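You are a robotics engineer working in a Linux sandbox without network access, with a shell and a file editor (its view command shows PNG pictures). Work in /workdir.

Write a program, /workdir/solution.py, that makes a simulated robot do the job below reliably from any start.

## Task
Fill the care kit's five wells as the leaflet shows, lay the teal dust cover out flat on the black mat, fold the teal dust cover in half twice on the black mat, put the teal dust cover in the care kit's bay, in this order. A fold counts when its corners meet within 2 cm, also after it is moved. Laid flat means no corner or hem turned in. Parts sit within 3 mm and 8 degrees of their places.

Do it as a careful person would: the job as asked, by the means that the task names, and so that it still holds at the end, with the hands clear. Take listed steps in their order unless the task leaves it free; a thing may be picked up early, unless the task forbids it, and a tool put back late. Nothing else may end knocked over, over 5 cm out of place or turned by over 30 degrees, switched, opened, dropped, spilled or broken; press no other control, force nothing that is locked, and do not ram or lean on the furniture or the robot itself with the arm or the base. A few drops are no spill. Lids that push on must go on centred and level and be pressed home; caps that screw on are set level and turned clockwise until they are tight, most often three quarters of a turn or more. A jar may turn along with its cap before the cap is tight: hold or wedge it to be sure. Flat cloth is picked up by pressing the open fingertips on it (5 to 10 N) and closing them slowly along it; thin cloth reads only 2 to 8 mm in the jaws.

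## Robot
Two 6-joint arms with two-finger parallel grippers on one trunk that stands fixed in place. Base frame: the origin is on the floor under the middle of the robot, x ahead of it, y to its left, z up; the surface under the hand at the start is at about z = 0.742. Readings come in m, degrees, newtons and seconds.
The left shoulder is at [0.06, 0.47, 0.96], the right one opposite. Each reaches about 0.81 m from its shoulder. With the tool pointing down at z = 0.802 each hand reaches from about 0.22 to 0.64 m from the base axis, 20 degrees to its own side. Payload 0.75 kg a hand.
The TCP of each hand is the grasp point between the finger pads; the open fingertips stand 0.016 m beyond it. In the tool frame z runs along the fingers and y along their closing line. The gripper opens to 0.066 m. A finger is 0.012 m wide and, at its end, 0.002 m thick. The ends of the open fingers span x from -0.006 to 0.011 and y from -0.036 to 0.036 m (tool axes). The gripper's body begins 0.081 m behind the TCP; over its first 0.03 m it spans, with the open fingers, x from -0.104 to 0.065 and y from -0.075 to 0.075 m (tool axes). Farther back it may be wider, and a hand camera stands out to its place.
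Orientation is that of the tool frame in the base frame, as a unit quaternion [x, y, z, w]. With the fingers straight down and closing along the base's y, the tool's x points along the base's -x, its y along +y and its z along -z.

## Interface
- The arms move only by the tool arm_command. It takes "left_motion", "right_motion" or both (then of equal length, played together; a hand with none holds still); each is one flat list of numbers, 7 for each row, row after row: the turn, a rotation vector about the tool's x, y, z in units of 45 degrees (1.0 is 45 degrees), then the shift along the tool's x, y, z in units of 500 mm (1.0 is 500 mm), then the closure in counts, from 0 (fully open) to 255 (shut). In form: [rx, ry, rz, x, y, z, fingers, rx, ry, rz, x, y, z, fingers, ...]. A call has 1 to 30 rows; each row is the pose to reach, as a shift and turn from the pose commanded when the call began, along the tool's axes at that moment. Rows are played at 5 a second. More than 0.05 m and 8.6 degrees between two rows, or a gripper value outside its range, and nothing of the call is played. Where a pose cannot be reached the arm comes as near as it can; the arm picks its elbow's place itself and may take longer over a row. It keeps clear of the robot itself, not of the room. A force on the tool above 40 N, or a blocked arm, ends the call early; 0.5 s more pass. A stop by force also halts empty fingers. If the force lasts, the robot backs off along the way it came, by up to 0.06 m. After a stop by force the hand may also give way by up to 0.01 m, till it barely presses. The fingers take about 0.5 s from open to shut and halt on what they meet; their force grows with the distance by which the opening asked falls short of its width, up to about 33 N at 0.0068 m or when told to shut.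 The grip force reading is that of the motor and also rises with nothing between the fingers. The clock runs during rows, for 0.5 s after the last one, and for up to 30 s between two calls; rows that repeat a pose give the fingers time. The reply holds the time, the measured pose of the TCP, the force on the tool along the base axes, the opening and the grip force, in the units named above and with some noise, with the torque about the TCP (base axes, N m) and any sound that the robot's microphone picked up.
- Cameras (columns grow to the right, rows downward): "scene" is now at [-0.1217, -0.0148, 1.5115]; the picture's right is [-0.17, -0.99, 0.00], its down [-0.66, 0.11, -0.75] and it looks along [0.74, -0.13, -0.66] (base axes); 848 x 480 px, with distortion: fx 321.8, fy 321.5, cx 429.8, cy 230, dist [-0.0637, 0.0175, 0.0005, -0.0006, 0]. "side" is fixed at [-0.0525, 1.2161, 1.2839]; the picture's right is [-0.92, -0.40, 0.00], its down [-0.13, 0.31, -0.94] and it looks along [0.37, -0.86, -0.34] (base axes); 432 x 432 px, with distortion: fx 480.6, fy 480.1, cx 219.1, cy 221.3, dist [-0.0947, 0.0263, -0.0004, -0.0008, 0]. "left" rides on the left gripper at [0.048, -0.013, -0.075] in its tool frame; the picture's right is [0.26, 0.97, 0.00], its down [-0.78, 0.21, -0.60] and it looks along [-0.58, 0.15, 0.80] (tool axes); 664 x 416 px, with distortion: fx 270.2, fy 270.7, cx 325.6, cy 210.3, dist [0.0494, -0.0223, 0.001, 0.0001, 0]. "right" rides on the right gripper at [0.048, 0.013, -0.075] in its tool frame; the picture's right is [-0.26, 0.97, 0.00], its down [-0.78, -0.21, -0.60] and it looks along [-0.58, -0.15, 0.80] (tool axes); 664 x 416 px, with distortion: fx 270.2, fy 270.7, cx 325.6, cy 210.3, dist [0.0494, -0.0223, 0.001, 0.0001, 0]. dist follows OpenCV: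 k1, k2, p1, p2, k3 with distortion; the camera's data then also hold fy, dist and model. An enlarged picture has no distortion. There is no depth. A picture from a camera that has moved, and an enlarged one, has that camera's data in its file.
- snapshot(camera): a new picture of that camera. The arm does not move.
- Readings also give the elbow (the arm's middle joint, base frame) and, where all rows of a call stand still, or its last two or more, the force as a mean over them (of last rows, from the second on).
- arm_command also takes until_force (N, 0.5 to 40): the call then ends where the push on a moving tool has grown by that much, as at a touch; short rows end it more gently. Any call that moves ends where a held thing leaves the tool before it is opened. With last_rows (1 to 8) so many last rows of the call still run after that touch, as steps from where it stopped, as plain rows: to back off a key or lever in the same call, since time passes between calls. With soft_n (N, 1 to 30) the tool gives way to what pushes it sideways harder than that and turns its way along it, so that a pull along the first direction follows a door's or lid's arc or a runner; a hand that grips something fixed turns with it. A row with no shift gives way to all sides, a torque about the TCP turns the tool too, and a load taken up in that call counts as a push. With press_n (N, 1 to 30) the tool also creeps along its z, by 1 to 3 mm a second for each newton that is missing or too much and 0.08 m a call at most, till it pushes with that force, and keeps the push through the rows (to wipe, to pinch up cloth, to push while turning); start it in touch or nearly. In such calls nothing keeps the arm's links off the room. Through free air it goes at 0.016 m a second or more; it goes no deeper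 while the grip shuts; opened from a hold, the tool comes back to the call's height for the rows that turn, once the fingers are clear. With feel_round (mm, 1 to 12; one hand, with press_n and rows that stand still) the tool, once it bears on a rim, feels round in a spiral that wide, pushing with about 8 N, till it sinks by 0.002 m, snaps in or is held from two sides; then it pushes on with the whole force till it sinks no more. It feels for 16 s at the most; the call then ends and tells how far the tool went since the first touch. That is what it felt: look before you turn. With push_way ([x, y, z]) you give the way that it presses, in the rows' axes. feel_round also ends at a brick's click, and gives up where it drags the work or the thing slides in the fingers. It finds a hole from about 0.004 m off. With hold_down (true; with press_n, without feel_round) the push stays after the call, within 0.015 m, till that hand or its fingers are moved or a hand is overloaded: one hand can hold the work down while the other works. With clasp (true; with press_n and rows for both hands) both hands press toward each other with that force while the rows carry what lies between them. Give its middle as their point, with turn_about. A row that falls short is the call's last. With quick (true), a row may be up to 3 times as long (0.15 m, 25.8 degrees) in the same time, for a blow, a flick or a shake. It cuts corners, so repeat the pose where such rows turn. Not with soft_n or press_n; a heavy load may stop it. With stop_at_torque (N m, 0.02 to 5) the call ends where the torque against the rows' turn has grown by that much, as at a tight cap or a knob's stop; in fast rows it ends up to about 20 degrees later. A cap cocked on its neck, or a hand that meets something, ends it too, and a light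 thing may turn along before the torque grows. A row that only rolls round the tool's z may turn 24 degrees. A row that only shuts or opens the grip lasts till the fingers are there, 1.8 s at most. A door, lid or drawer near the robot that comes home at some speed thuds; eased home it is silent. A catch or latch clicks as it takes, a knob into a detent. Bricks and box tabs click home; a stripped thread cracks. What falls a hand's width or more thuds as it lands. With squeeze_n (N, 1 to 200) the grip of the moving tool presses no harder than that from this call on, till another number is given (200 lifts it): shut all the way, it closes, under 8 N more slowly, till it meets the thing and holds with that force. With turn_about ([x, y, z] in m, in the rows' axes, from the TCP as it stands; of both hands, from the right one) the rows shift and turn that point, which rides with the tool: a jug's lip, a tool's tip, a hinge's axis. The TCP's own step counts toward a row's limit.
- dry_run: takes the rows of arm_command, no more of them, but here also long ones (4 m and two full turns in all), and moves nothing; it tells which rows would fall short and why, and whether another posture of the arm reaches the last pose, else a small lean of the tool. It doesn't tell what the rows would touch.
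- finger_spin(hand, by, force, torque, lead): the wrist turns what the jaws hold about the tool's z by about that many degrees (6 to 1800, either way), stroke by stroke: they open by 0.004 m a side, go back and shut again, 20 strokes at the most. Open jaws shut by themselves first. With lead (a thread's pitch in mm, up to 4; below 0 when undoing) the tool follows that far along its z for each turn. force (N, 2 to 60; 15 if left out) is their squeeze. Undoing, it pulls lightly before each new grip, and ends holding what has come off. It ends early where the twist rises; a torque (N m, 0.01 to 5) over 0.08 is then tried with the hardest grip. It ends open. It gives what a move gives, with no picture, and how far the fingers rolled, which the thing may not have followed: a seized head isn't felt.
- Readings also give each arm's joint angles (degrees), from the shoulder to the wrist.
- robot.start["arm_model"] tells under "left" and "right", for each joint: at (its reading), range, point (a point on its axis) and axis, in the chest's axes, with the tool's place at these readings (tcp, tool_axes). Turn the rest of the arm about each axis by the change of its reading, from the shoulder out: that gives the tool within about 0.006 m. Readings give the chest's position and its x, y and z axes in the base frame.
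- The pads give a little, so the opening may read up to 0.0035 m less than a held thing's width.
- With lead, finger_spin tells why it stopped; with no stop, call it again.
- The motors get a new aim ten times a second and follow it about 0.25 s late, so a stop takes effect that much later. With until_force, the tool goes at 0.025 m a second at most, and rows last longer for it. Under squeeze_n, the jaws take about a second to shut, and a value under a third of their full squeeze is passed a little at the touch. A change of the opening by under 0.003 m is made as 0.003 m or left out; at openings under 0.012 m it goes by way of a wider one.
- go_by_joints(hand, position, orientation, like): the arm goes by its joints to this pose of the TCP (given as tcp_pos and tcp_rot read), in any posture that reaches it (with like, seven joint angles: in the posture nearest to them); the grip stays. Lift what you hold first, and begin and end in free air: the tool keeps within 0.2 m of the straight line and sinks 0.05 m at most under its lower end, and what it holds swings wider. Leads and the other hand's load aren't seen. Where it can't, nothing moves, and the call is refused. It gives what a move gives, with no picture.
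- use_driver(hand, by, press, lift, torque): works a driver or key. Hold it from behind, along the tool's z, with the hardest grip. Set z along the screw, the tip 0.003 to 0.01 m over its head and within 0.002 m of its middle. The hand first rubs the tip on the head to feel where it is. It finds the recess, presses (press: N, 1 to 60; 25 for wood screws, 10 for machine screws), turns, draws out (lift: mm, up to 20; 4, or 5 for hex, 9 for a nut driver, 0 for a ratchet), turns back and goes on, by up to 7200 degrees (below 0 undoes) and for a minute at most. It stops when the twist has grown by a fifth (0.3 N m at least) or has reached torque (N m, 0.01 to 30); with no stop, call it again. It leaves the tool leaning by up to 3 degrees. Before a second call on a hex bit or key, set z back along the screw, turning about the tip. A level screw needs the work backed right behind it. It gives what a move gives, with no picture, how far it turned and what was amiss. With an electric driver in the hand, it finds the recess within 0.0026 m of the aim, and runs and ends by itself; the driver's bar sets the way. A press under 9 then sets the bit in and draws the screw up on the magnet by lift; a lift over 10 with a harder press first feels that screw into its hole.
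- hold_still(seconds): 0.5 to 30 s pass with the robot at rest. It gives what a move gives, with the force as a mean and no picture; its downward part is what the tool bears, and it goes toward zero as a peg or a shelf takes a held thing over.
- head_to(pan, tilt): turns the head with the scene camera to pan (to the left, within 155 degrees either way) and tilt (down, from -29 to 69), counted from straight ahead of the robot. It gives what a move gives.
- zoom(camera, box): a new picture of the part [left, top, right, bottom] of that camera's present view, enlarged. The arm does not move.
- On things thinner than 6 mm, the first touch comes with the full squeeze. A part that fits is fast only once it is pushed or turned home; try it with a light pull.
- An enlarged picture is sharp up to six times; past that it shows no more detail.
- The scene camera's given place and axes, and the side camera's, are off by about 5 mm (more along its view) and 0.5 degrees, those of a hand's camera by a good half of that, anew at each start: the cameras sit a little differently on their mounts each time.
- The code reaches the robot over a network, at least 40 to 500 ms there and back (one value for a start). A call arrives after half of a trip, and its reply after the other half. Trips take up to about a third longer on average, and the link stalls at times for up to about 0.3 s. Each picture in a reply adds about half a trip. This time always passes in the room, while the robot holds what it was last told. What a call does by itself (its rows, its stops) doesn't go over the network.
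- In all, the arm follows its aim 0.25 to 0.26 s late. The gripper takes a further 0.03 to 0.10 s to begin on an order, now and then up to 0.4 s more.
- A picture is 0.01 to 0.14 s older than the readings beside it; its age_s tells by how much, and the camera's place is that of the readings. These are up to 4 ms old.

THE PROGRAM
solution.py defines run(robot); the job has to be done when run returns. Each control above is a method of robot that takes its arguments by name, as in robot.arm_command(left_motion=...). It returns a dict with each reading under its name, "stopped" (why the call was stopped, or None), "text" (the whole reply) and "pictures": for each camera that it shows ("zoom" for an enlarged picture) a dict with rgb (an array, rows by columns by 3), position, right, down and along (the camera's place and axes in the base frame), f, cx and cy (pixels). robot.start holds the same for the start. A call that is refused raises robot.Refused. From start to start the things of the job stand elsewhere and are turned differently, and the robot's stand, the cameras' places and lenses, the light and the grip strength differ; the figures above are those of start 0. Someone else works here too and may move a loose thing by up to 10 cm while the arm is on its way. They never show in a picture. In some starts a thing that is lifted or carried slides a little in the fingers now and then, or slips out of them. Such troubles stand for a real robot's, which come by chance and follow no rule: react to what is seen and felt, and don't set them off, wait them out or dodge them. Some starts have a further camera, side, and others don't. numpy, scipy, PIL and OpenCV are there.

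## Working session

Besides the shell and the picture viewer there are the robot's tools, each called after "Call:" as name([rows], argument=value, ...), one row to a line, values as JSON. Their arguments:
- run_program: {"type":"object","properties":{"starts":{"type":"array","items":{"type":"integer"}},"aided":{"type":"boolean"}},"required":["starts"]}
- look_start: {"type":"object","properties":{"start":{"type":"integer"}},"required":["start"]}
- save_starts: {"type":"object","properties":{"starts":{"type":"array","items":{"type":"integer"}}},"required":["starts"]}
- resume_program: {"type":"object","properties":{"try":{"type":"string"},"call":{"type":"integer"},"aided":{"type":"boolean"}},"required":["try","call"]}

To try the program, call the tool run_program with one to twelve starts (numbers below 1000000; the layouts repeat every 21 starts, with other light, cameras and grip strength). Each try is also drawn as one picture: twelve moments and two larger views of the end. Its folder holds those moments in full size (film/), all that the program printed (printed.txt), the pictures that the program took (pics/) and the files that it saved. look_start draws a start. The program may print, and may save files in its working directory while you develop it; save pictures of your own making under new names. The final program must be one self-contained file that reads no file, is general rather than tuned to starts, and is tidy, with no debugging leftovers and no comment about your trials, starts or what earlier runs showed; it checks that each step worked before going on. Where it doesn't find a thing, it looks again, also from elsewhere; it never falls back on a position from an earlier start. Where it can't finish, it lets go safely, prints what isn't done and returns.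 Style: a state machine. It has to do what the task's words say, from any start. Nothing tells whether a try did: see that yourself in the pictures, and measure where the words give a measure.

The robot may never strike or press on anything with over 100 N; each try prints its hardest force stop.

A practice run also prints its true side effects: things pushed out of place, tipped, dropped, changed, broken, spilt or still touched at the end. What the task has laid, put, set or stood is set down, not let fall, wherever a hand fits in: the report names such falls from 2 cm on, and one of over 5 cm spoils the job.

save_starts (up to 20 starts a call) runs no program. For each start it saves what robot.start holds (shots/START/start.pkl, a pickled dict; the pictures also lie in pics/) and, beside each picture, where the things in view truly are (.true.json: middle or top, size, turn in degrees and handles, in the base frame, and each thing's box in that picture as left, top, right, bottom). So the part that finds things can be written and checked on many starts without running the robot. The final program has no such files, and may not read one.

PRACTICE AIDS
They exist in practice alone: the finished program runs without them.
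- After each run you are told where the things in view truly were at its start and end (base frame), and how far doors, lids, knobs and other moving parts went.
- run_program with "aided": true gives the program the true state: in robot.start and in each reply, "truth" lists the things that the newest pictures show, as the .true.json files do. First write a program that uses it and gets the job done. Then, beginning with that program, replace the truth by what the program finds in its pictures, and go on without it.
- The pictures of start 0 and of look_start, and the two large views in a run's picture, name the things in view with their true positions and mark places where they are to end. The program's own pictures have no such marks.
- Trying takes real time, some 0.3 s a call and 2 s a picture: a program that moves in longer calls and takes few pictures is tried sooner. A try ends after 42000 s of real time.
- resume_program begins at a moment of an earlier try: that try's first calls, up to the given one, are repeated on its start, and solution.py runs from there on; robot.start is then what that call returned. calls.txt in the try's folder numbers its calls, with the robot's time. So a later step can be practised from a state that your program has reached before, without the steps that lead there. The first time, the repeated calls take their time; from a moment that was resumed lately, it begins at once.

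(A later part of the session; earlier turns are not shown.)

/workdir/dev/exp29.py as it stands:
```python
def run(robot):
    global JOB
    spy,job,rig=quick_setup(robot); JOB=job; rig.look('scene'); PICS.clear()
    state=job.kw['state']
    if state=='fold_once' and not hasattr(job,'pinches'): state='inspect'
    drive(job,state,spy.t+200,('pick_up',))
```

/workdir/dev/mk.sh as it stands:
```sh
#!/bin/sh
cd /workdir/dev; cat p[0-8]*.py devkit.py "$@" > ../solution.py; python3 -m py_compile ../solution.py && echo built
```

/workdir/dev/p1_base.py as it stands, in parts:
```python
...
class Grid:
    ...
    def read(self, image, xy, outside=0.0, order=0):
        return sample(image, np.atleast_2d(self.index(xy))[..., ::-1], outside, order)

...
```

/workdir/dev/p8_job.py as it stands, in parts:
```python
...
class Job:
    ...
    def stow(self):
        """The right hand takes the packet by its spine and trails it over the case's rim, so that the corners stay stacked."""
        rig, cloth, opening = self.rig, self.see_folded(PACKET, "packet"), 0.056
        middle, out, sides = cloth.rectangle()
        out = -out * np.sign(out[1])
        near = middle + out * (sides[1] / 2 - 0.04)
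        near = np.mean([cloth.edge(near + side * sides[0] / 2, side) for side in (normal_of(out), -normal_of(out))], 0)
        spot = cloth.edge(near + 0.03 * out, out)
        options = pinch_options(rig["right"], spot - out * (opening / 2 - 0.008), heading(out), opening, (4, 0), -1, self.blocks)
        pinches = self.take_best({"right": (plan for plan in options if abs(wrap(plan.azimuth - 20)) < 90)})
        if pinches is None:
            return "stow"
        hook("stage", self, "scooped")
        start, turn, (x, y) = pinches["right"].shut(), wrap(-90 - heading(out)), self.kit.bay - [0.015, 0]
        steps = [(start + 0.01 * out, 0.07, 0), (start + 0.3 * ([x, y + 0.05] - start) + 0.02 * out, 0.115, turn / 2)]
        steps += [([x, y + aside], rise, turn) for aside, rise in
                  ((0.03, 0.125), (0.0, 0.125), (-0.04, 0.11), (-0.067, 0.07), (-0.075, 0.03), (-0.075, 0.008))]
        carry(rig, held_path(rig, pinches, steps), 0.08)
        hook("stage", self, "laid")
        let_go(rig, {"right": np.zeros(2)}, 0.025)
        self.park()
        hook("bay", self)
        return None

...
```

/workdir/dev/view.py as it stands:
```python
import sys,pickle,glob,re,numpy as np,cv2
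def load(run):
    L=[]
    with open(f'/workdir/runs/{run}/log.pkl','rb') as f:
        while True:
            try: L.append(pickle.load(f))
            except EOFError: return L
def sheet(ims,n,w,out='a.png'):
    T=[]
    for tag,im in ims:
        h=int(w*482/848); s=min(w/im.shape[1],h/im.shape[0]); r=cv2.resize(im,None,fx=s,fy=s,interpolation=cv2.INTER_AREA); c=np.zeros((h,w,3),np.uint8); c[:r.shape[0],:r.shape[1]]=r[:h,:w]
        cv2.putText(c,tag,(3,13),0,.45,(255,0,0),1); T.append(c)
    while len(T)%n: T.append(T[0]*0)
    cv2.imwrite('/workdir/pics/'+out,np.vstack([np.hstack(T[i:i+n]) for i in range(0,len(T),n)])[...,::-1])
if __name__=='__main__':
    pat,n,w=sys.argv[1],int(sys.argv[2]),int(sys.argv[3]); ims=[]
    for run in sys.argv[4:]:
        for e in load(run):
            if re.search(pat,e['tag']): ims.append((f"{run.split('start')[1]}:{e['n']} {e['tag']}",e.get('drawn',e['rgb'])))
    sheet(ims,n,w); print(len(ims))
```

```bash
cd /workdir; dev/post.sh 1 'strip|packet|bay|stage|jib' 3 600; cat dev/post.sh; cat dev/devkit.py
```

```text
## runs/056_start10
== STATE inspect 47 t 118
SEE inspect 48 open 0.98 top 0.762 [[0.331, 0.168, 0.745], [0.633, 0.16, 0.762], [0.631, -0.265, 0.754], [0.323, -0.269, 0.753]] sides [0.303 0.425 0.308 0.437] diag [0.527 0.529] area 0.1378
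flat? 1.044 [ 0.019 -0.01   0.012 -0.004] [0.17  0.246]
the dust cover lies flat
== STATE smooth 48 t 118
G smoothed  n54 t138 top 0.755 rel [[-150, 219, 3], [156, 214, 11], [152, -215, 7], [-159, -218, 9]] max 535 plan 535 sides [306 429 311 437] w [0.0, 0.0]
== STATE fold_once 54 t 138
  PINCH left cost 0.46 [0.4874 0.1538] w 0.052 az -91 tilt 0 (1, 1) 0
  PINCH right cost 2.21 [ 0.4816 -0.2457] w 0.052 az -91 tilt 0 (1, 1) 0
G ridge     n60 t158 top 0.793 rel [[-129, 221, 4], [137, 216, 12], [130, -221, 5], [-137, -217, 9]] max 512 plan 512 sides [266 437 267 438] w [2.0, 2.4]
G hanging   n62 t162 top 0.923 rel [[-8, 216, 26], [24, 218, 34], [0, -216, 23], [-16, -219, 26]] max 439 plan 439 sides [ 34 435  18 435] w [2.0, 2.4]
G laid      n63 t167 top 0.767 rel [[2, 218, 1], [-1, 219, 14], [0, -217, 18], [-2, -220, 1]] max 439 plan 439 sides [ 13 436  17 438] w [2.4, 2.4]
== STATE fold_twice 63 t 167
G one held  n66 t176 top 0.763 rel [[3, 218, 1], [2, 218, 13], [-2, -217, 19], [-2, -220, 1]] max 438 plan 438 sides [ 12 435  18 438] w [49.6, 2.4]
  JIB tip [ 85  84 158] corners [[142, 212, 1], [141, 213, 12], [122, 147, 39], [140, 139, 45]]
  JIB tip [ 10 198  16] corners [[142, 212, 1], [143, 214, 8], [135, 209, 8], [142, 208, 19]]
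== STATE stow 72 t 191
SEE packet 74 open 0.25 top 0.763 [[0.486, 0.125, 0.743], [0.487, 0.127, 0.75], [0.479, 0.122, 0.751], [0.487, 0.121, 0.761]] sides [0.007 0.009 0.013 0.018] diag [0.011 0.013] area 0.0354
G packet    n74 t198 top 0.763 rel [[1, 1, 1], [2, 3, 8], [-6, -2, 9], [2, -3, 19]] max 18 plan 9 sides [ 7  9 13 18] w [49.6, 45.2]
   rect (array([0.4183, 0.0207]), array([-0.0241,  0.9997]), array([0.1686, 0.2221]))
  PINCH right cost 0.34 [ 0.4214 -0.0673] w 0.056 az 1 tilt 0 (0, 4) 1
G scooped   n79 t213 top 0.807 rel [[2, 3, 1], [3, 5, 8], [-4, -1, 11], [1, -6, 21]] max 22 plan 11 sides [ 7 10 12 22] w [49.6, 3.7]
G laid      n81 t222 top 0.791 rel [[5, 2, 3], [6, 4, 8], [-7, 2, 11], [-5, -8, 17]] max 20 plan 16 sides [ 5 13 12 20] w [49.6, 3.7]
BAY open 0.22 top 0.793 [[0.561, -0.404, 0.745], [0.562, -0.402, 0.75], [0.549, -0.403, 0.753], [0.551, -0.414, 0.759]] sides [0.005 0.013 0.013 0.02 ] diag [0.014 0.019]
G bay       n85 t229 top 0.793 rel [[5, 2, 3], [6, 4, 8], [-7, 3, 11], [-5, -8, 17]] max 20 plan 16 sides [ 5 13 13 20] w [49.6, 24.8]
== END None 85 228.8
3
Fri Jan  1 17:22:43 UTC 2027
#!/bin/sh
# post.sh N regex ncols width
cd /workdir; D=$(ls -d runs/*|tail -$1); for d in $D; do echo "## $d"; grep -v "off \[" $d/out.txt | grep -v '^VARIANT\|^resumed\|^L \|^CKPT' | cut -c1-200; done; cd dev; python3 view.py "$2" $3 $4 $(for d in $D; do basename $d; done); date

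# ================= DEV
import pickle, time, os, json, io, glob
np.set_printoptions(precision=4,suppress=True,linewidth=200)
class Spy:
    def __init__(s,robot): s._r=robot; s.start=robot.start; s.Refused=robot.Refused; s.n=0; s.truth=robot.start.get('truth'); s.t=robot.start.get('t',0); s.last=robot.start
    def __getattr__(s,k):
        f=getattr(s._r,k)
        def g(**kw):
            s.n+=1; r=f(**kw)
            if r.get('truth'): s.truth=r['truth']
            if 't' in r: s.t=r['t']; s.last=r
            if r.get('stopped'): print('   [stopped]',s.n,r['stopped'])
            for key in r:
                if 'short' in key or 'sound' in key or 'hear' in key: print('   [reply]',s.n,key,r[key])
            return r
        return g
    def thing(s,n):
        for t in s.truth or []:
            if n in t['name']: return t
LOG=[]
def keep(job,cam,tag,**kw):
    d=dict(cam.__dict__); d.update(tag=tag,n=job.rig.robot.n,truth=job.rig.robot.truth,poses={h:(*job.rig[h].pose,job.rig[h].opening) for h in HANDS},**kw)
    with open('log.pkl','ab') as f: pickle.dump(d,f)
    return cam
def start_key(robot):
    s=robot.start['pictures']['scene']; return '%.1f_%.1f_%.1f'%(s['f'],s['cx'],s['cy'])
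def ckpt(job,**kw):
    rig=job.rig; spy=rig.robot; rig.robot=None; head=rig.head
    if head is not None: rig.head=copy.copy(head); rig.head.rgb=None
    with open('ckpt_%d.pkl'%spy.n,'wb') as f: pickle.dump(dict(key=np.r_[spy.t,spy.last['left_tcp_pos'],spy.last['right_tcp_pos']],n=spy.n,blob=dumps(job),kw=kw),f)
    rig.robot=spy; rig.head=head
class _P(pickle.Pickler):
    def persistent_id(s,o):
        if isinstance(o,type) and globals().get(o.__name__) is o and o.__module__==Job.__module__: return o.__name__
class _U(pickle.Unpickler):
    def persistent_load(s,n): return globals()[n]
def dumps(o):
    b=io.BytesIO(); _P(b,protocol=2).dump(o); return b.getvalue()
def loads(b): return _U(io.BytesIO(b)).load()
def resumed(robot):
    st=robot.start; key=np.r_[st['t'],st['left_tcp_pos'],st['right_tcp_pos']]; best=None
    for fn in glob.glob('/workdir/runs/*/ckpt_*.pkl'):
        d=pickle.load(open(fn,'rb')); e=abs(d['key']-key)@np.r_[.01,np.ones(6)]
        if best is None or e<best[0]: best=e,fn,d
    print('resumed from',best[:2]); job=loads(best[2]['blob']); spy=Spy(robot); spy.n=best[2]['n']; job.rig.robot=spy; job.rig.note(dict(st,stopped=None)); job.kw=best[2]['kw']
    return spy,job,job.rig
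def use_cal(job,fn):
    d=pickle.load(open(fn,'rb')); rig=job.rig
    for h in HANDS: rig[h].fit=d[h]
    job.mat=Mat(*d['mat']); rig.head_turn,rig.head_shift=d['head']; rig.look('scene')
def quick_setup(robot):
    if robot.start['t']>0: return resumed(robot)
    spy=Spy(robot); job=Job(spy); rig=job.rig; fn='/workdir/dev/cache/cal_%s.pkl'%start_key(robot)
    job.survey()
    if os.path.exists(fn): use_cal(job,fn)
    else:
        job.calibrate(); d={h:rig[h].fit for h in HANDS}; d['mat']=(job.mat.centre,job.mat.turn); d['head']=(rig.head_turn,rig.head_shift)
        pickle.dump(d,open('cal_%s.pkl'%start_key(robot),'wb'))
    return spy,job,rig
def dev_blocks(job):
    c=job.mat.centre; job.kit=Kit([.3285,c[1]-.395],0)
    return [job.kit.block]+[block_of(ITEMS[k],job.kit.seat(k)) for k in range(5)]+[Block(c+[.33,0.03],.85,half=(.1,.25)),Block(c+[.37,0.03],1.01,half=(.08,.25))]
def gaps(job,tag):
    t=job.rig.robot.thing('cover')
    if t is None: return print(tag,'no truth')
    C=np.array(t['own_corners']); D=length(C[:,None]-C[None]); P=length(C[:,None,:2]-C[None,:,:2])
    print('G %-9s n%d t%.0f top %.3f rel %s max %.0f plan %.0f sides %s w %s'%(tag,job.rig.robot.n,job.rig.robot.t,t['top_z'],np.round((C-np.r_[C[:,:2].mean(0),MAT_Z])*1e3).astype(int).tolist(),D.max()*1e3,P.max()*1e3,np.round(length(C-np.roll(C,-1,0))*1e3).astype(int),[round(job.rig[h].opening*1e3,1) for h in HANDS]))
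def own(spy): return np.array(spy.thing('cover')['own_corners'])
def status(rig,h,goal=None,tag=''):
    a=rig[h]; p,R=a.pose
    print('%s n%d t%.1f %s tip'%(tag,rig.robot.n,rig.robot.t,h[0]),a.tip,'' if goal is None else 'err %s %s dq %s'%(((p-goal[0])*1e3).round(1),np.degrees(rotvec(R@goal[1].T)).round(1),np.degrees(a.q-a.solve(*goal,a.q)).round(2)),'F',a.force,'w',a.opening,lean(rig,h))

import builtins
def print(*a,**k):
    with open('out.txt','a') as f: builtins.print(*a,**k,file=f)
def cover(spy):
    t=spy.thing('cover')
    return None if t is None else 'open %.2f top %.3f corners %s'%(t['lies_open'],t['top_z'],t['own_corners'])
_send=Rig.send
def _logged_send(self,tracks,**o):
    ok=_send(self,tracks,**o)
    with open('joints.pkl','ab') as f:
        pickle.dump(dict(n=self.robot.n,ok=ok,moved=list(tracks),**{h:(self[h].aim.copy(),self[h].q.copy(),self[h].force,np.array(self.robot.last[h+'_torque']),self[h].adrift,self[h].jacobian(*[self[h].chain(self[h].q)[i] for i in (0,2,3)]),self[h].load(*[self[h].chain(self[h].q)[i] for i in (0,2,3)])) for h in HANDS}),f)
    return ok
Rig.send=_logged_send
def variant(tag):
    for k in range(100):
        try: os.mkdir('/workdir/dev/cache/var_%s_%d'%(tag,k)); return k
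        except FileExistsError: pass
def lean(rig,h): R=rig[h].pose[1]; return 'bank %.2f tilt %.2f'%(np.degrees(np.arcsin(R[2,1])),np.degrees(np.arcsin(R[2,0])))
def corners_txt(spy):
    t=spy.thing('cover')
    if t is None: return None
    C=np.array(t['own_corners']); return 'open %.2f top %.3f %s sides %s diag %s'%(t['lies_open'],t['top_z'],C.tolist(),length(C-np.roll(C,-1,0)).round(3),length(C[:2]-C[2:]).round(3))
PICS={'hover':False,'down':False,'lift':True}
def item_truth(spy,k):
    t=spy.thing(('tub','bottle','tap tube','gun','vial')[k] if k else 'grease tub'); return t and (t['centre'],t['tilt'])
def in_hand(job):
    t=item_truth(job.rig.robot,job.number); l=job.load
    return t and 'true-believed %s tilt %s believed %.1f'%(((np.array(t[0])-middle_of(l.item,l.place))*1e3).round(0),t[1],np.degrees(np.arccos(min(1,l.place.axis[2]))))
def hook(kind,*a):
    if kind=='kit': job,cam,sh=a; keep(job,cam,'kit'); print('  kit',job.kit.centre,round(job.kit.turn,2),sh.round(2),'true bay',(job.rig.robot.thing('bay') or {}).get('top'))
    elif kind=='left': keep(a[0],a[1],'left')
    elif kind=='seated' and (length(a[2])>.004 or a[3]<.38): job,k,d,sh=a; print('  seated?',k,(d*1e3).round(1),round(sh,2),item_truth(job.rig.robot,k))
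    elif kind=='found':
        job,k,f=a
        if job.places[k].axis[2]<.99 or max(x[0] for x in f)<1.5: print('  found',k,[round(x[0],2) for x in f],job.places[k],item_truth(job.rig.robot,k))
    elif kind=='plan': v=a[0].move; print('  PLAN',a[0].number,v.name,'packs' if v.packs else v.goal,'lean %.0f az %.0f > %.0f'%(np.degrees(np.arccos(min(1,-v.take[2,2]))),azimuth_of(v.take),azimuth_of(v.put)))
    elif kind=='grasp': job,cam,p,q,sh=a; keep(job,cam,'grasp%d%s'%(job.number,job.move.name[0])); print('  hover shift',((q.foot-p.foot)*1e3).round(1),'share %.2f'%sh,q.axis,item_truth(job.rig.robot,job.number))
    elif kind=='at': job,pose=a; print('  at err',((job.load.arm.pose[0]-pose[0])*1e3).round(1),'hold',job.load.foot,job.load.axis)
    elif kind=='over': job,cam=a; keep(job,cam,'over%d%s'%(job.number,job.move.name[0]),load=tuple(job.load.place)); print('  over w %.4f'%job.load.arm.opening,in_hand(job))
    elif kind=='review': l,m,f,sw=a; print('  review match %.2f slide %.1f swing %d'%(m,(f-l.foot)@l.axis*1e3,sw))
    elif kind in('held','home'):
        job=a[0]; cam=a[1]; keep(job,cam,'%s%d%s'%(kind,job.number,job.move.name[0]),load=tuple(job.load.place)); print('  ',kind,in_hand(job))
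    elif kind=='astray': rig,h,q=a; print('  ASTRAY',h,np.degrees(rig[h].q-q).round(1))
    elif kind=='wells': job,k,sh=a; print('  wells',((k.seat(job.number).foot-job.kit.seat(job.number).foot)*1e3).round(1),round(k.turn-job.kit.turn,2),sh.round(2))
    elif kind=='lowered': job,p=a; l=job.load; print('  lowered %.3f err'%p.foot[2],((l.place.foot-p.foot)*1e3).round(1),'tilt',np.degrees(l.place.axis[:2]).round(1),'F',l.arm.force,'w',l.arm.opening)
    elif kind=='felt': print('  FELT',in_hand(a[0]))
    elif kind in('hover','down','shut','lift'):
        rig,P=a
        for h,p in P.items():
            if kind=='hover': print('  PINCH',h,'cost %.2f'%p.cost,p.point,'w %.3f az %.0f tilt %.0f'%(p.opening,p.azimuth,p.tilt),p.layers,p.still)
            else: status(rig,h,None,'  '+kind+' off %s'%((rig[h].pose[0]-p.pose(.035*(kind=='lift'),None if kind=='down' else 0)[0])*1e3).round(1))
            if PICS.get(kind): keep(JOB,rig.look(h),kind+h[0])
    elif kind=='open':
        rig,P=a; print('  opened',corners_txt(rig.robot))
        for h in P: keep(JOB,rig.look(h),kind+h[0])
    elif kind=='see':
        job,cam,tag=a; keep(job,cam,tag); print('SEE',tag,job.rig.robot.n,corners_txt(job.rig.robot),'area',job.cloth and round(job.cloth.area,4))
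        if tag in('strip','rough','packet'): gaps(job,tag); print('   rect',job.cloth.rectangle())
    elif kind=='stage':
        gaps(a[0],a[1])
        if a[1]=='one held': keep(a[0],a[0].rig.enlarge(at(a[0].mat.place([[-.2,-.5],[.15,-.5],[.15,.25],[-.2,.25]]),MAT_Z)),'strip')
    elif kind=='jib':
        job,O,ex,ey=a; F=np.array([at(ex,0),at(unit(ey),0),UP]); O=at(O,MAT_Z)
        print('  JIB tip',(F@(job.rig['right'].tip-O)*1e3).round().astype(int),'corners',((own(job.rig.robot)-O)@F.T*1e3).round().astype(int).tolist())
    elif kind=='ridge':
        gaps(a[0],'ridge')
    elif kind=='hanging' and not PICS.get('hanging'): gaps(a[0],'hanging')
    elif kind=='hanging':
        job=a[0]; m=(job.rig['left'].tip+job.rig['right'].tip)/2; d=job.rig['left'].tip-m; d=d+unit(d)*.04; keep(job,job.rig.enlarge(np.array([m+d+[0,0,.02],m-d+[0,0,.02],m+d+[-.02,0,-.19],m-d+[-.02,0,-.19]])),'hanging'); gaps(job,'hanging')
    elif kind=='hung':
        job=a[0]; y=job.mat.centre[1]; keep(job,job.rig.enlarge(np.array([[.27,y-.28,1.09],[.27,y+.28,1.09],[.27,y,.74]])),'hung'); print('HUNG',corners_txt(job.rig.robot),[job.rig[h].opening for h in HANDS])
    elif kind=='folded':
        job,goals=a
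        for h in goals: status(job.rig,h,None,'  folded goal %s'%goals[h]); keep(job,job.rig.look(h),'folded'+h[0])
        print('  ',corners_txt(job.rig.robot))
    elif kind=='bay':
        job=a[0]; x,y=job.kit.bay; keep(job,job.rig.enlarge(at([[x-.25,y-.16],[x-.25,y+.16],[x+.2,y-.16],[x+.2,y+.16]],MAT_Z)),'bay'); print('BAY',corners_txt(job.rig.robot)); gaps(job,'bay')
ITEM_STATES=('next_item','search','plan_item','grasp','deliver','set_down','insert','recover_item')
def drive(job,state,limit,until=()):
    global JOB; JOB=job; spy=job.rig.robot; import traceback; fails=0
    while state and spy.t<limit and state not in until:
        print('== STATE',state,spy.n,'t %.0f'%spy.t); ckpt(job,state=state)
        try: state=getattr(job,state)()
        except Trouble as e:
            print('SLIP' if isinstance(e,Slip) else 'TROUBLE',e); fails+=1
            state=None if state.startswith('recover') or fails>9 else 'recover_item' if state in ITEM_STATES else 'recover'
        except Exception: print(traceback.format_exc()); break
    print('== END',state,spy.n,spy.t); ckpt(job,state=state)
```

View /workdir/pics/a.png

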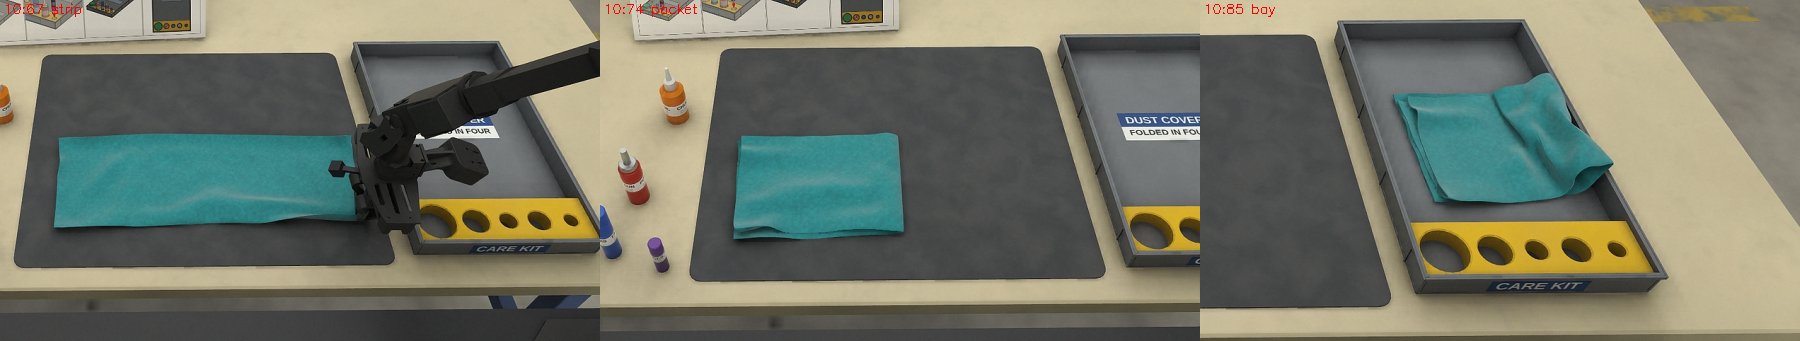

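```bash
cd /workdir/dev; python3 - <<'E'
s=open('p8_job.py').read()
s=s.replace("((0.03, 0.125), (0.0, 0.125), (-0.04, 0.11), (-0.067, 0.07), (-0.075, 0.03), (-0.075, 0.008))]","((0.03, 0.125), (0.0, 0.12), (-0.022, 0.105), (-0.045, 0.072), (-0.062, 0.035), (-0.068, 0.008))]")
open('p8_job.py','w').write(s)
E
./mk.sh exp29.py
```

```text
built
```

Call:
resume_program(try="039_start13", call=76, aided=true)

```text
start 13: the program ran to its end; ended at 332 s after 46 calls; force stops 0; side effects: none; picture: runs/057_start13/film.png
truly, at the start (base frame, m): small grease tub middle [0.448, 0.451, 0.764], turned -99.0 degrees; oil dropper bottle middle [0.595, 0.437, 0.789], turned -134.0 degrees; spare tap tube middle [0.376, 0.465, 0.784], turned -88.0 degrees; push grease gun middle [0.296, 0.527, 0.789], turned -120.0 degrees; fuse vial middle [0.546, 0.397, 0.768], turned -160.0 degrees; teal dust cover middle [0.494, 0.182, 0.765], its own corners [[0.528, 0.222, 0.743], [0.587, 0.145, 0.747], [0.503, 0.224, 0.805], [0.339, 0.209, 0.743]], 19% lying open; black mat top [0.48, 0.12, 0.742], turned -90.0 degrees; care kit's bay top [0.515, -0.275, 0.744], turned -90.0 degrees; care kit case middle [0.482, -0.275, 0.757], turned -90.0 degrees
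truly, at the end (base frame, m): small grease tub middle [0.448, 0.451, 0.764], turned -99.0 degrees; oil dropper bottle middle [0.595, 0.438, 0.789], turned -134.0 degrees; spare tap tube middle [0.376, 0.465, 0.784], turned -88.0 degrees; push grease gun middle [0.296, 0.527, 0.789], turned -120.0 degrees; fuse vial middle [0.558, 0.409, 0.748], turned 101.0 degrees; teal dust cover middle [0.486, -0.274, 0.749], its own corners [[0.515, -0.22, 0.747], [0.466, -0.228, 0.747], [0.573, -0.168, 0.746], [0.542, -0.165, 0.745]], 27% lying open; black mat top [0.48, 0.12, 0.742], turned -90.0 degrees; care kit's bay top [0.515, -0.275, 0.744], turned -90.0 degrees
```

Call:
resume_program(try="039_start2", call=67, aided=true)

```text
start 2: the program ran to its end; ended at 287 s after 44 calls; force stops 0; side effects: none; picture: runs/058_start2/film.png
truly, at the start (base frame, m): small grease tub middle [0.314, 0.096, 0.764], turned -86.0 degrees; oil dropper bottle middle [0.376, 0.255, 0.789], turned -178.0 degrees; spare tap tube middle [0.378, 0.164, 0.784], turned -102.0 degrees; push grease gun middle [0.469, 0.33, 0.789], turned 18.0 degrees; fuse vial middle [0.549, 0.128, 0.768], turned 152.0 degrees; teal dust cover middle [0.489, -0.123, 0.767], its own corners [[0.524, -0.077, 0.743], [0.592, -0.155, 0.743], [0.504, -0.099, 0.806], [0.324, -0.089, 0.743]], 21% lying open; black mat top [0.48, -0.18, 0.742], turned -90.0 degrees; care kit's bay top [0.515, -0.575, 0.744], turned -90.0 degrees; care kit case middle [0.482, -0.575, 0.757], turned -90.0 degrees; care kit leaflet middle [0.801, -0.129, 0.873], turned -92.0 degrees
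truly, at the end (base frame, m): small grease tub middle [0.314, 0.096, 0.764], turned -86.0 degrees; oil dropper bottle middle [0.376, 0.255, 0.789], turned -178.0 degrees; spare tap tube middle [0.378, 0.164, 0.784], turned -102.0 degrees; push grease gun middle [0.469, 0.33, 0.789], turned 18.0 degrees; fuse vial middle [0.549, 0.128, 0.768], turned 152.0 degrees; teal dust cover middle [0.51, -0.58, 0.749], its own corners [[0.556, -0.498, 0.748], [0.526, -0.519, 0.747], [0.578, -0.474, 0.766], [0.567, -0.483, 0.745]], 26% lying open; black mat top [0.48, -0.18, 0.742], turned -90.0 degrees; care kit's bay top [0.515, -0.575, 0.744], turned -90.0 degrees; care kit case middle [0.482, -0.575, 0.757], turned -90.0 degrees
```

```bash
cd /workdir; dev/post.sh 2 'strip|packet|bay' 3 600
```

```text
## runs/057_start13
== STATE inspect 77 t 202
SEE inspect 78 open 0.98 top 0.764 [[0.314, -0.119, 0.743], [0.613, -0.107, 0.764], [0.625, 0.315, 0.75], [0.314, 0.318, 0.743]] sides [0.3   0.422 0.311 0.437] diag [0.534 0.52 ] area 0.1357
flat? 1.028 [ 0.014 -0.017  0.019 -0.004] [0.166 0.24 ]
the dust cover lies flat
== STATE smooth 78 t 202
G smoothed  n84 t221 top 0.759 rel [[-154, -220, 1], [149, -210, 17], [160, 211, 1], [-154, 218, 1]] max 533 plan 533 sides [304 421 314 438] w [0.0, 0.0]
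== STATE fold_once 84 t 221
  PINCH left cost 0.70 [0.469  0.3039] w 0.052 az -89 tilt 0 (1, 1) 0
  PINCH right cost 2.66 [ 0.4777 -0.0973] w 0.052 az -89 tilt 0 (1, 1) 0
   [stopped] 88 stopped in row 2 (right hand): the held thing left the tool; the commanded pose is now the measured one
G ridge     n91 t251 top 0.791 rel [[-138, -221, 1], [122, -216, 19], [142, 220, 1], [-127, 216, 1]] max 522 plan 522 sides [261 437 269 437] w [2.3, 2.3]
G hanging   n93 t254 top 0.918 rel [[-3, -214, 23], [9, -220, 36], [3, 212, 4], [-10, 220, 37]] max 440 plan 440 sides [ 19 433  36 434] w [2.3, 2.3]
G laid      n94 t259 top 0.763 rel [[4, -216, 4], [-9, -220, 21], [20, 215, 3], [-15, 222, 4]] max 442 plan 442 sides [ 22 436  36 438] w [2.3, 2.3]
== STATE shift_strip 94 t 259
G hanging   n96 t265 top 0.919 rel [[-23, -209, 16], [-16, -209, 20], [24, 210, 11], [16, 209, 42]] max 422 plan 422 sides [  8 421  32 421] w [2.3, 2.3]
G laid      n97 t269 top 0.798 rel [[-12, -208, 3], [-14, -210, 19], [28, 206, 2], [-4, 211, 1]] max 422 plan 421 sides [ 16 418  32 419] w [2.3, 2.3]
== STATE fold_twice 97 t 269
G one held  n102 t279 top 0.799 rel [[-12, -208, 3], [-14, -210, 19], [30, 207, 2], [-2, 211, 2]] max 421 plan 420 sides [ 16 419  32 418] w [50.2, 2.3]
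  JIB tip [ 85  85 153] corners [[103, 114, 22], [98, 124, 20], [154, 205, 2], [121, 209, 2]]
  JIB tip [  9 200  15] corners [[87, 145, 3], [44, 146, 3], [154, 205, 2], [121, 209, 2]]
== STATE stow 108 t 293
SEE packet 112 open 0.27 top 0.773 [[0.491, 0.048, 0.745], [0.448, 0.049, 0.745], [0.558, 0.108, 0.744], [0.525, 0.112, 0.744]] sides [0.043 0.125 0.033 0.072] diag [0.09  0.099] area 0.0367
G packet    n112 t301 top 0.773 rel [[-15, -31, 3], [-58, -30, 3], [52, 29, 2], [19, 33, 2]] max 125 plan 125 sides [ 43 125  33  72] w [50.2, 44.7]
   rect (array([0.473 , 0.0075]), array([0.0465, 0.9989]), array([0.1766, 0.2204]))
  PINCH right cost 0.33 [ 0.4714 -0.0817] w 0.056 az -3 tilt 0 (0, 4) 1
G scooped   n117 t320 top 0.797 rel [[-15, -30, 3], [-58, -30, 3], [52, 28, 2], [19, 32, 2]] max 125 plan 125 sides [ 43 125  33  72] w [50.2, 8.6]
G laid      n118 t325 top 0.777 rel [[-9, -25, 5], [-58, -33, 5], [49, 27, 4], [18, 30, 3]] max 123 plan 123 sides [ 50 123  31  61] w [50.2, 8.6]
BAY open 0.27 top 0.772 [[0.515, -0.22, 0.747], [0.466, -0.228, 0.747], [0.573, -0.168, 0.746], [0.542, -0.165, 0.745]] sides [0.05  0.123 0.031 0.061] diag [0.078 0.099]
G bay       n122 t332 top 0.772 rel [[-9, -25, 5], [-58, -33, 5], [49, 27, 4], [18, 30, 3]] max 123 plan 123 sides [ 50 123  31  61] w [50.2, 24.7]
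== END None 122 331.5
## runs/058_start2
== STATE inspect 68 t 171
SEE inspect 69 open 0.97 top 0.759 [[0.307, -0.381, 0.745], [0.615, -0.371, 0.755], [0.618, 0.05, 0.754], [0.322, 0.038, 0.752]] sides [0.308 0.421 0.296 0.419] diag [0.532 0.503] area 0.1328
flat? 1.006 [ 0.011 -0.015  0.018 -0.019] [0.173 0.229]
the dust cover lies flat
== STATE smooth 69 t 171
G smoothed  n75 t193 top 0.758 rel [[-159, -216, 3], [150, -206, 13], [153, 219, 2], [-144, 203, 9]] max 535 plan 535 sides [309 425 298 419] w [0.0, 0.0]
== STATE fold_once 75 t 193
  PINCH left cost 0.43 [0.4543 0.0386] w 0.052 az -89 tilt 10 (1, 1) 0
  PINCH right cost 1.71 [ 0.4573 -0.3612] w 0.052 az -89 tilt 0 (1, 1) 0
   [stopped] 78 stopped in row 4 (right hand): the held thing left the tool; the commanded pose is now the measured one
   [stopped] 79 stopped in row 11 (right hand): the held thing left the tool; the commanded pose is now the measured one
G ridge     n82 t211 top 0.789 rel [[-139, -216, 3], [130, -211, 13], [136, 224, 2], [-126, 202, 9]] max 519 plan 519 sides [269 435 264 418] w [2.5, 2.5]
G hanging   n84 t215 top 0.920 rel [[-7, -214, 21], [13, -209, 27], [11, 222, 22], [-16, 202, 34]] max 436 plan 436 sides [ 21 431  36 416] w [2.5, 2.5]
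G laid      n85 t219 top 0.764 rel [[2, -215, 3], [-1, -210, 16], [5, 220, 21], [-8, 204, 1]] max 435 plan 435 sides [ 14 430  29 419] w [2.5, 2.5]
== STATE fold_twice 85 t 219
G one held  n90 t231 top 0.764 rel [[1, -215, 3], [-2, -209, 16], [6, 219, 22], [-7, 204, 1]] max 434 plan 434 sides [ 15 428  29 419] w [50.0, 2.5]
  JIB tip [ 84  85 155] corners [[115, 139, 31], [86, 122, 31], [148, 212, 21], [135, 196, 1]]
  JIB tip [  9 199  15] corners [[104, 160, 3], [93, 158, 7], [147, 211, 22], [135, 196, 1]]
== STATE stow 96 t 247
SEE packet 100 open 0.26 top 0.771 [[0.444, -0.002, 0.745], [0.433, -0.004, 0.749], [0.487, 0.049, 0.764], [0.475, 0.034, 0.743]] sides [0.012 0.077 0.028 0.048] diag [0.069 0.057] area 0.0355
G packet    n100 t255 top 0.771 rel [[-16, -21, 3], [-27, -23, 7], [27, 30, 22], [15, 15, 1]] max 77 plan 76 sides [12 77 28 48] w [50.0, 45.2]
   rect (array([ 0.4135, -0.0553]), array([-0.0211,  0.9998]), array([0.1737, 0.2182]))
  PINCH right cost 0.27 [ 0.4156 -0.1433] w 0.056 az 1 tilt 0 (0, 4) 1
G scooped   n105 t270 top 0.809 rel [[-15, -19, 3], [-27, -24, 6], [27, 29, 22], [15, 14, 1]] max 77 plan 76 sides [13 77 28 45] w [50.0, 4.3]
G laid      n107 t280 top 0.789 rel [[-1, -4, 6], [-31, -25, 5], [21, 20, 24], [10, 10, 3]] max 71 plan 69 sides [37 71 26 18] w [50.0, 4.3]
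BAY open 0.26 top 0.770 [[0.556, -0.498, 0.748], [0.526, -0.519, 0.747], [0.578, -0.474, 0.766], [0.567, -0.483, 0.745]] sides [0.037 0.071 0.025 0.019] diag [0.037 0.055]
G bay       n111 t286 top 0.770 rel [[-1, -5, 6], [-31, -26, 5], [21, 19, 24], [10, 10, 3]] max 71 plan 69 sides [37 71 25 19] w [50.0, 25.3]
== END None 111 286.5
6
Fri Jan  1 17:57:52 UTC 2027
```

View /workdir/pics/a.png

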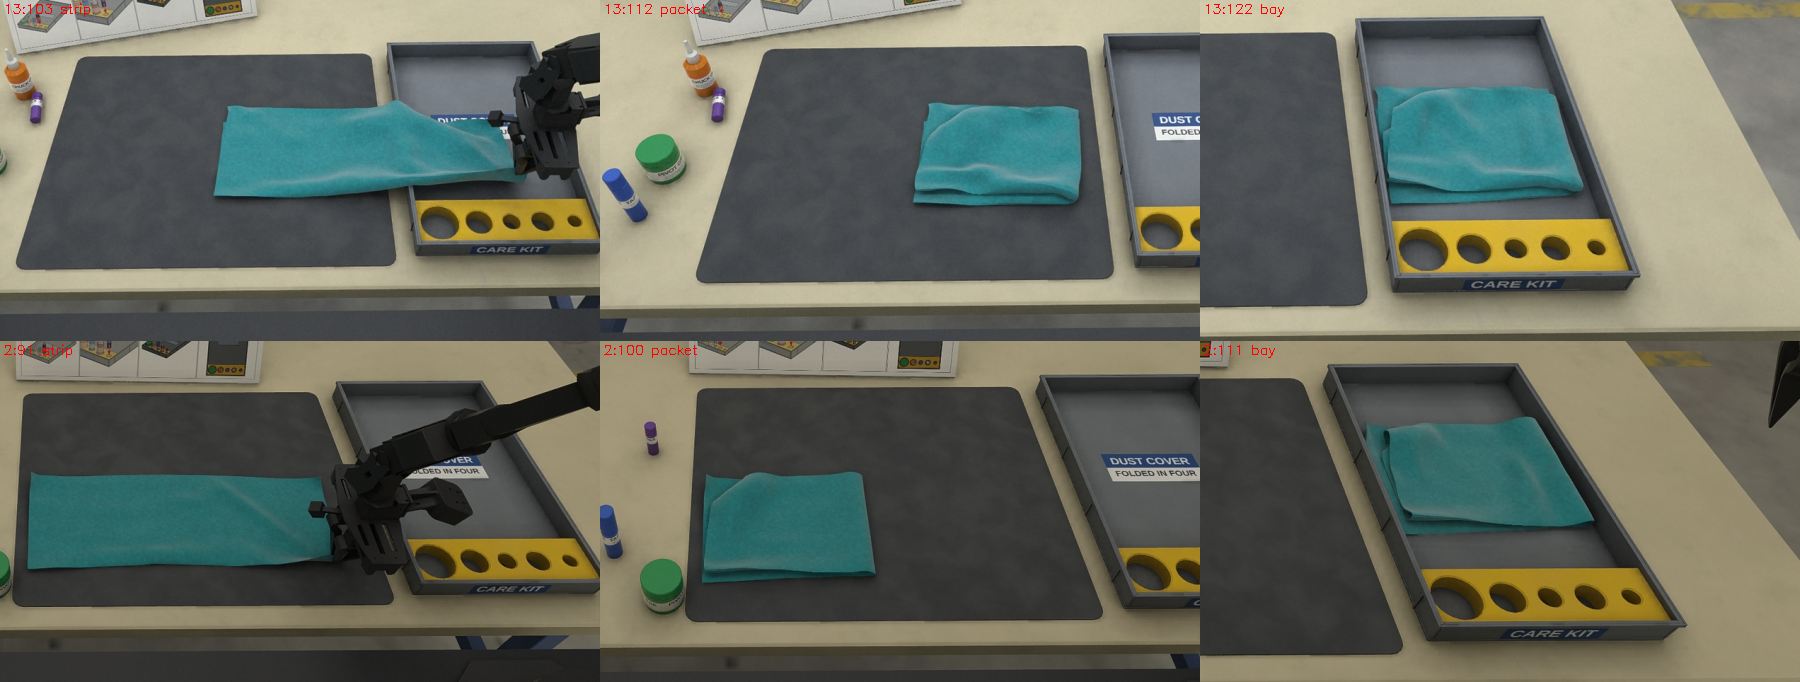

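```bash
cd /workdir; for d in runs/036* runs/037* runs/038* runs/039_start{0,2,10,13} runs/041*; do echo $d; grep '^G ' $d/out.txt | cut -c1-190; done; sed -n '/def fold_twice/,/def square_up/p' dev/old/p8_job_039.py; cd dev; python3 view.py 'rough' 4 480 039_start0 039_start2 039_start10 039_start13 $(cd ../runs; ls -d 036* 037* 038* 041*)
```

```text
runs/036_start3
runs/037_start3
runs/038_start3
runs/039_start0
G ridge     n119 t316 top 0.793 rel [[132, 226, 7], [-135, 209, 1], [-131, -225, 1], [134, -210, 18]] max 522 plan 522 sides [268 434 266 436] w [2.1, 2.1]
G hanging   n122 t321 top 0.920 rel [[6, 210, 8], [-13, 216, 41], [-7, -209, 25], [15, -218, 35]] max 434 plan 434 sides [ 38 424  26 429] w [2.1, 2.1]
G laid      n123 t325 top 0.766 rel [[22, 215, 4], [-14, 220, 3], [-1, -214, 5], [-6, -221, 19]] max 441 plan 441 sides [ 36 434  16 437] w [2.3, 2.1]
G strip     n127 t334 top 0.759 rel [[22, 215, 6], [-14, 219, 3], [-1, -214, 5], [-5, -221, 17]] max 440 plan 440 sides [ 36 433  14 437] w [49.8, 50.4]
G turned    n135 t356 top 0.787 rel [[12, 2, 3], [-4, 2, 9], [-3, 3, 3], [-3, -6, 7]] max 17 plan 17 sides [17  6 10 17] w [2.1, 50.4]
G rough     n139 t366 top 0.775 rel [[12, 1, 4], [-5, 2, 10], [-4, 2, 3], [-4, -6, 7]] max 18 plan 17 sides [18  7  9 18] w [45.1, 50.4]
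G scooped   n146 t380 top 0.810 rel [[10, 1, 7], [-10, 3, 10], [-1, 2, 3], [1, -6, 8]] max 20 plan 20 sides [20 11 10 11] w [2.7, 3.2]
G hanging   n149 t386 top 0.931 rel [[4, -4, 17], [2, -1, 45], [-7, 6, 16], [2, 0, 15]] max 31 plan 15 sides [28 31 11  5] w [2.7, 3.2]
G laid      n150 t390 top 0.786 rel [[7, 0, 9], [-16, -8, 10], [2, 6, 3], [7, 3, 8]] max 25 plan 25 sides [24 23  8  3] w [2.7, 2.9]
G packet    n154 t400 top 0.773 rel [[7, 0, 9], [-16, -8, 10], [2, 5, 3], [7, 3, 8]] max 26 plan 25 sides [24 23  7  3] w [50.4, 50.0]
G over bay  n163 t427 top 1.013 rel [[-1, -2, 50], [3, 16, 74], [0, -9, 60], [-4, -6, 53]] max 31 plan 25 sides [30 29  9  6] w [50.4, 3.4]
G laid      n164 t432 top 0.793 rel [[-20, 1, 6], [-2, 21, 7], [27, -17, 18], [-7, -6, 8]] max 52 plan 50 sides [27 49 37 15] w [50.4, 3.4]
G bay       n168 t440 top 0.779 rel [[-20, 1, 5], [-2, 21, 7], [28, -18, 18], [-6, -6, 8]] max 53 plan 52 sides [27 50 37 16] w [50.4, 39.9]
runs/039_start2
G ridge     n76 t190 top 0.791 rel [[-138, -216, 3], [129, -211, 13], [135, 224, 4], [-125, 202, 9]] max 518 plan 518 sides [267 435 261 418] w [2.5, 2.5]
G hanging   n79 t196 top 0.918 rel [[-4, -214, 21], [12, -209, 28], [13, 221, 20], [-22, 203, 33]] max 435 plan 435 sides [ 18 430  41 418] w [2.5, 2.5]
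G laid      n80 t201 top 0.764 rel [[2, -215, 2], [-2, -210, 16], [7, 220, 17], [-6, 204, 1]] max 435 plan 435 sides [ 15 430  26 419] w [2.5, 2.5]
G strip     n88 t216 top 0.759 rel [[1, -215, 2], [-2, -210, 16], [7, 220, 17], [-7, 204, 1]] max 435 plan 435 sides [ 15 430  27 419] w [50.5, 50.0]
G turned    n96 t239 top 0.777 rel [[19, -7, 6], [-5, -16, 6], [-2, 18, 16], [-13, 6, 1]] max 36 plan 34 sides [25 36 22 34] w [50.5, 2.5]
G rough     n100 t248 top 0.774 rel [[19, -7, 6], [-5, -16, 6], [-2, 17, 16], [-13, 5, 1]] max 35 plan 34 sides [26 35 22 35] w [50.5, 45.0]
G scooped   n107 t265 top 0.802 rel [[15, -1, 7], [-6, -14, 6], [1, 14, 16], [-11, 2, 1]] max 31 plan 29 sides [25 31 23 27] w [11.8, 11.0]
G hanging   n110 t271 top 0.918 rel [[44, 35, 16], [32, 35, 27], [-39, -30, 27], [-39, -40, 4]] max 113 plan 112 sides [ 16  96  25 113] w [11.8, 9.5]
G laid      n111 t276 top 0.778 rel [[25, 32, 3], [11, 44, 1], [-29, -30, 9], [-7, -46, 2]] max 91 plan 91 sides [19 84 28 83] w [11.8, 9.5]
G packet    n115 t286 top 0.778 rel [[25, 32, 2], [10, 43, 1], [-28, -30, 8], [-6, -46, 2]] max 90 plan 90 sides [19 83 28 84] w [49.8, 50.3]
G over bay  n124 t313 top 1.009 rel [[-28, 8, 63], [-26, -4, 44], [24, 36, 104], [32, -40, 82]] max 88 plan 77 sides [23 88 80 79] w [49.8, 3.5]
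G laid      n125 t319 top 0.786 rel [[-44, 8, 3], [-42, -16, 3], [26, 52, 3], [60, -46, 5]] max 117 plan 117 sides [ 24  96 104 117] w [49.8, 3.5]
G bay       n129 t329 top 0.773 rel [[-44, 8, 3], [-43, -16, 3], [26, 52, 3], [60, -46, 5]] max 117 plan 117 sides [ 24  97 104 117] w [49.8, 39.8]
runs/039_start10
G ridge     n56 t140 top 0.790 rel [[-128, 222, 3], [136, 214, 19], [130, -220, 9], [-136, -215, 11]] max 512 plan 512 sides [265 434 266 437] w [2.4, 2.4]
G hanging   n59 t145 top 0.917 rel [[-10, 216, 20], [28, 216, 30], [3, -214, 19], [-22, -218, 23]] max 437 plan 437 sides [ 39 432  25 433] w [2.4, 2.4]
G laid      n60 t150 top 0.763 rel [[6, 218, 1], [-2, 219, 19], [-1, -216, 19], [-1, -220, 1]] max 439 plan 439 sides [ 20 435  18 438] w [2.4, 2.4]
G strip     n68 t164 top 0.762 rel [[5, 218, 1], [-3, 219, 19], [-1, -216, 19], [-2, -220, 1]] max 439 plan 439 sides [ 20 435  18 438] w [49.6, 49.6]
G turned    n75 t186 top 0.782 rel [[1, 14, 1], [-3, 12, 11], [-15, 2, 10], [17, -28, 11]] max 47 plan 46 sides [11 16 43 47] w [49.6, 2.0]
G rough     n79 t196 top 0.770 rel [[0, 14, 1], [-3, 12, 11], [-14, 2, 10], [17, -28, 10]] max 47 plan 46 sides [11 16 43 47] w [49.6, 45.6]
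G scooped   n87 t219 top 0.805 rel [[-1, 15, 1], [-2, 10, 14], [-13, 0, 12], [16, -26, 13]] max 46 plan 44 sides [14 15 39 46] w [3.7, 3.1]
G hanging   n90 t224 top 0.924 rel [[-25, 1, 12], [5, 0, 18], [7, 6, 35], [12, -7, 19]] max 41 plan 39 sides [32 18 21 39] w [3.7, 3.1]
G laid      n91 t229 top 0.788 rel [[3, 4, 1], [3, -1, 9], [-11, 8, 8], [4, -10, 12]] max 24 plan 23 sides [ 9 17 24 18] w [3.7, 3.1]
G packet    n99 t243 top 0.772 rel [[3, 3, 1], [3, -2, 9], [-12, 8, 8], [4, -10, 12]] max 24 plan 24 sides [ 9 18 24 17] w [49.6, 50.3]
G over bay  n108 t269 top 1.009 rel [[18, -3, 44], [1, -1, 48], [-9, -1, 50], [-10, 4, 66]] max 36 plan 29 sides [18 10 17 36] w [49.6, 3.1]
G laid      n109 t275 top 0.785 rel [[8, 7, 3], [-4, -3, 4], [-10, -6, 9], [7, 2, 11]] max 22 plan 22 sides [15  8 18  9] w [49.6, 3.1]
G bay       n113 t285 top 0.788 rel [[8, 7, 3], [-5, -3, 4], [-10, -5, 9], [7, 2, 11]] max 22 plan 21 sides [16  7 18  9] w [49.6, 40.5]
runs/039_start13
G ridge     n84 t216 top 0.794 rel [[-130, -224, 1], [128, -211, 23], [135, 220, 10], [-132, 214, 1]] max 517 plan 517 sides [259 431 267 438] w [2.3, 2.3]
G hanging   n87 t221 top 0.921 rel [[-7, -219, 25], [20, -211, 43], [-2, 216, 24], [-12, 215, 24]] max 435 plan 435 sides [ 33 428  11 434] w [2.3, 2.3]
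G laid      n88 t225 top 0.767 rel [[2, -221, 4], [-9, -213, 25], [4, 218, 15], [3, 216, 10]] max 438 plan 438 sides [ 25 430   5 436] w [2.3, 2.3]
G strip     n92 t234 top 0.766 rel [[2, -220, 5], [-8, -213, 24], [4, 218, 15], [3, 216, 10]] max 438 plan 438 sides [ 23 431   5 436] w [49.9, 50.4]
G turned    n100 t256 top 0.777 rel [[-2, -25, 2], [-2, -20, 15], [-5, 10, 6], [9, 35, 1]] max 61 plan 61 sides [14 31 29 61] w [2.6, 50.4]
G rough     n104 t265 top 0.769 rel [[-2, -25, 1], [-1, -21, 13], [-5, 10, 6], [9, 35, 1]] max 61 plan 61 sides [13 32 29 61] w [44.7, 50.4]
G scooped   n111 t280 top 0.797 rel [[-1, -22, 3], [0, -16, 16], [-8, 7, 6], [10, 32, 1]] max 55 plan 55 sides [14 26 31 55] w [2.1, 3.4]
G hanging   n114 t285 top 0.918 rel [[0, -4, 22], [10, -1, 33], [4, -7, 47], [-14, 12, 18]] max 39 plan 27 sides [15 16 39 22] w [2.1, 3.4]
G laid      n115 t289 top 0.775 rel [[5, -2, 4], [0, -7, 17], [-12, -16, 13], [6, 25, 1]] max 46 plan 45 sides [15 16 46 27] w [2.1, 3.1]
G packet    n119 t298 top 0.763 rel [[5, -2, 3], [1, -7, 17], [-12, -16, 13], [6, 25, 1]] max 46 plan 45 sides [15 16 46 27] w [49.7, 50.4]
G over bay  n129 t325 top 1.003 rel [[0, -6, 36], [-3, 8, 46], [6, 12, 44], [-2, -14, 81]] max 46 plan 27 sides [17 10 46 46] w [49.7, 3.6]
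G laid      n130 t330 top 0.786 rel [[-2, -15, 6], [-5, 1, 17], [-16, 22, 11], [22, -6, 10]] max 46 plan 46 sides [20 24 46 25] w [49.7, 3.6]
G bay       n134 t338 top 0.781 rel [[-1, -15, 6], [-4, 1, 17], [-16, 22, 11], [22, -6, 10]] max 47 plan 47 sides [20 25 47 25] w [49.7, 40.0]
runs/041_start10
G strip     n69 t167 top 0.762 rel [[5, 218, 1], [-3, 219, 19], [-1, -216, 19], [-2, -220, 1]] max 439 plan 439 sides [ 20 435  18 438] w [49.6, 49.6]
G above     n77 t189 top 0.923 rel [[20, -22, 1], [14, -27, 19], [-27, 24, 63], [-8, 24, 38]] max 90 plan 66 sides [20 79 31 65] w [49.6, 2.0]
G foot      n80 t192 top 0.875 rel [[28, -21, 1], [25, -25, 10], [-44, 22, 6], [-11, 25, 1]] max 84 plan 84 sides [10 84 34 60] w [49.6, 2.0]
G down      n81 t195 top 0.786 rel [[29, -20, 1], [25, -24, 14], [-45, 20, 1], [-8, 24, 1]] max 84 plan 84 sides [14 84 37 57] w [49.6, 2.0]
G rough     n85 t205 top 0.788 rel [[28, -21, 1], [24, -25, 13], [-45, 20, 1], [-9, 24, 1]] max 84 plan 84 sides [13 83 36 58] w [49.6, 44.5]
G roughc    n86 t205 top 0.788 rel [[28, -21, 1], [24, -25, 13], [-45, 20, 1], [-9, 24, 1]] max 84 plan 84 sides [13 83 36 58] w [49.6, 44.5]
    def fold_twice(self):
        """One hand takes the strip's crease near one end and turns that half over onto the other."""
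        rig, cloth = self.rig, self.see_folded(STRIP, "strip")
        name = "left" if self.mat.centre[1] > 0 else "right"
        arm, side, opening = rig[name], SIDE[name], 0.05
        middle, along, sides = cloth.rectangle()
        along = along * np.sign(along[1]) * side
        out = normal_of(along) * side
        ends = [cloth.edge(middle + sign * along * (sides[1] / 2 - 0.01) + out * (sides[0] / 2 - 0.03), sign * along)
                - sign * 0.03 * along for sign in (1, -1)]
        start, goal = (cloth.edge(end + 0.02 * out, out) + 0.003 * out for end in ends)
        along, pivot, radius = unit(start - goal), (start + goal) / 2, length(start - goal) / 2
        out = normal_of(along) * side
        options = pinch_options(arm, start - out * (opening / 2 - 0.011), heading(out), opening, (2, 0), -1, self.blocks)
        pinches = self.take_best({name: (plan for plan in options if wrap(plan.azimuth) * side > 0)})
        if pinches is None:
            return "fold_twice"
        path = []
        for swing, slack, slope, short in ((30, 0.012, 70, 0), (60, 0.012, 60, 0), (90, 0.012, 52, 0), (120, 0.012, 45, 0),
                                           (150, 0.012, 45, 0), (170, 0.009, 50, 0), (179, 0.006, 80, 0.005)):
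            ahead, aloft = (radius - slack) * way(swing)
            back, rise = aloft * way(slope)
            back += (opening - 0.011) * way(swing)[0] ** 2 - short
            tip = at(pivot + ahead * along - back * out, MAT_Z + 0.012 + rise)
            path.append(leaned(arm, tip, attitude(pinches[name].azimuth - side * min(swing, 175)), 0.585))
        carry(rig, {name: path}, 0.085)
        hook("stage", self, "turned")
        let_go(rig, {name: out}, 0.045)
        self.spine = along
        return "square_up"

    def square_up(self):
12
```

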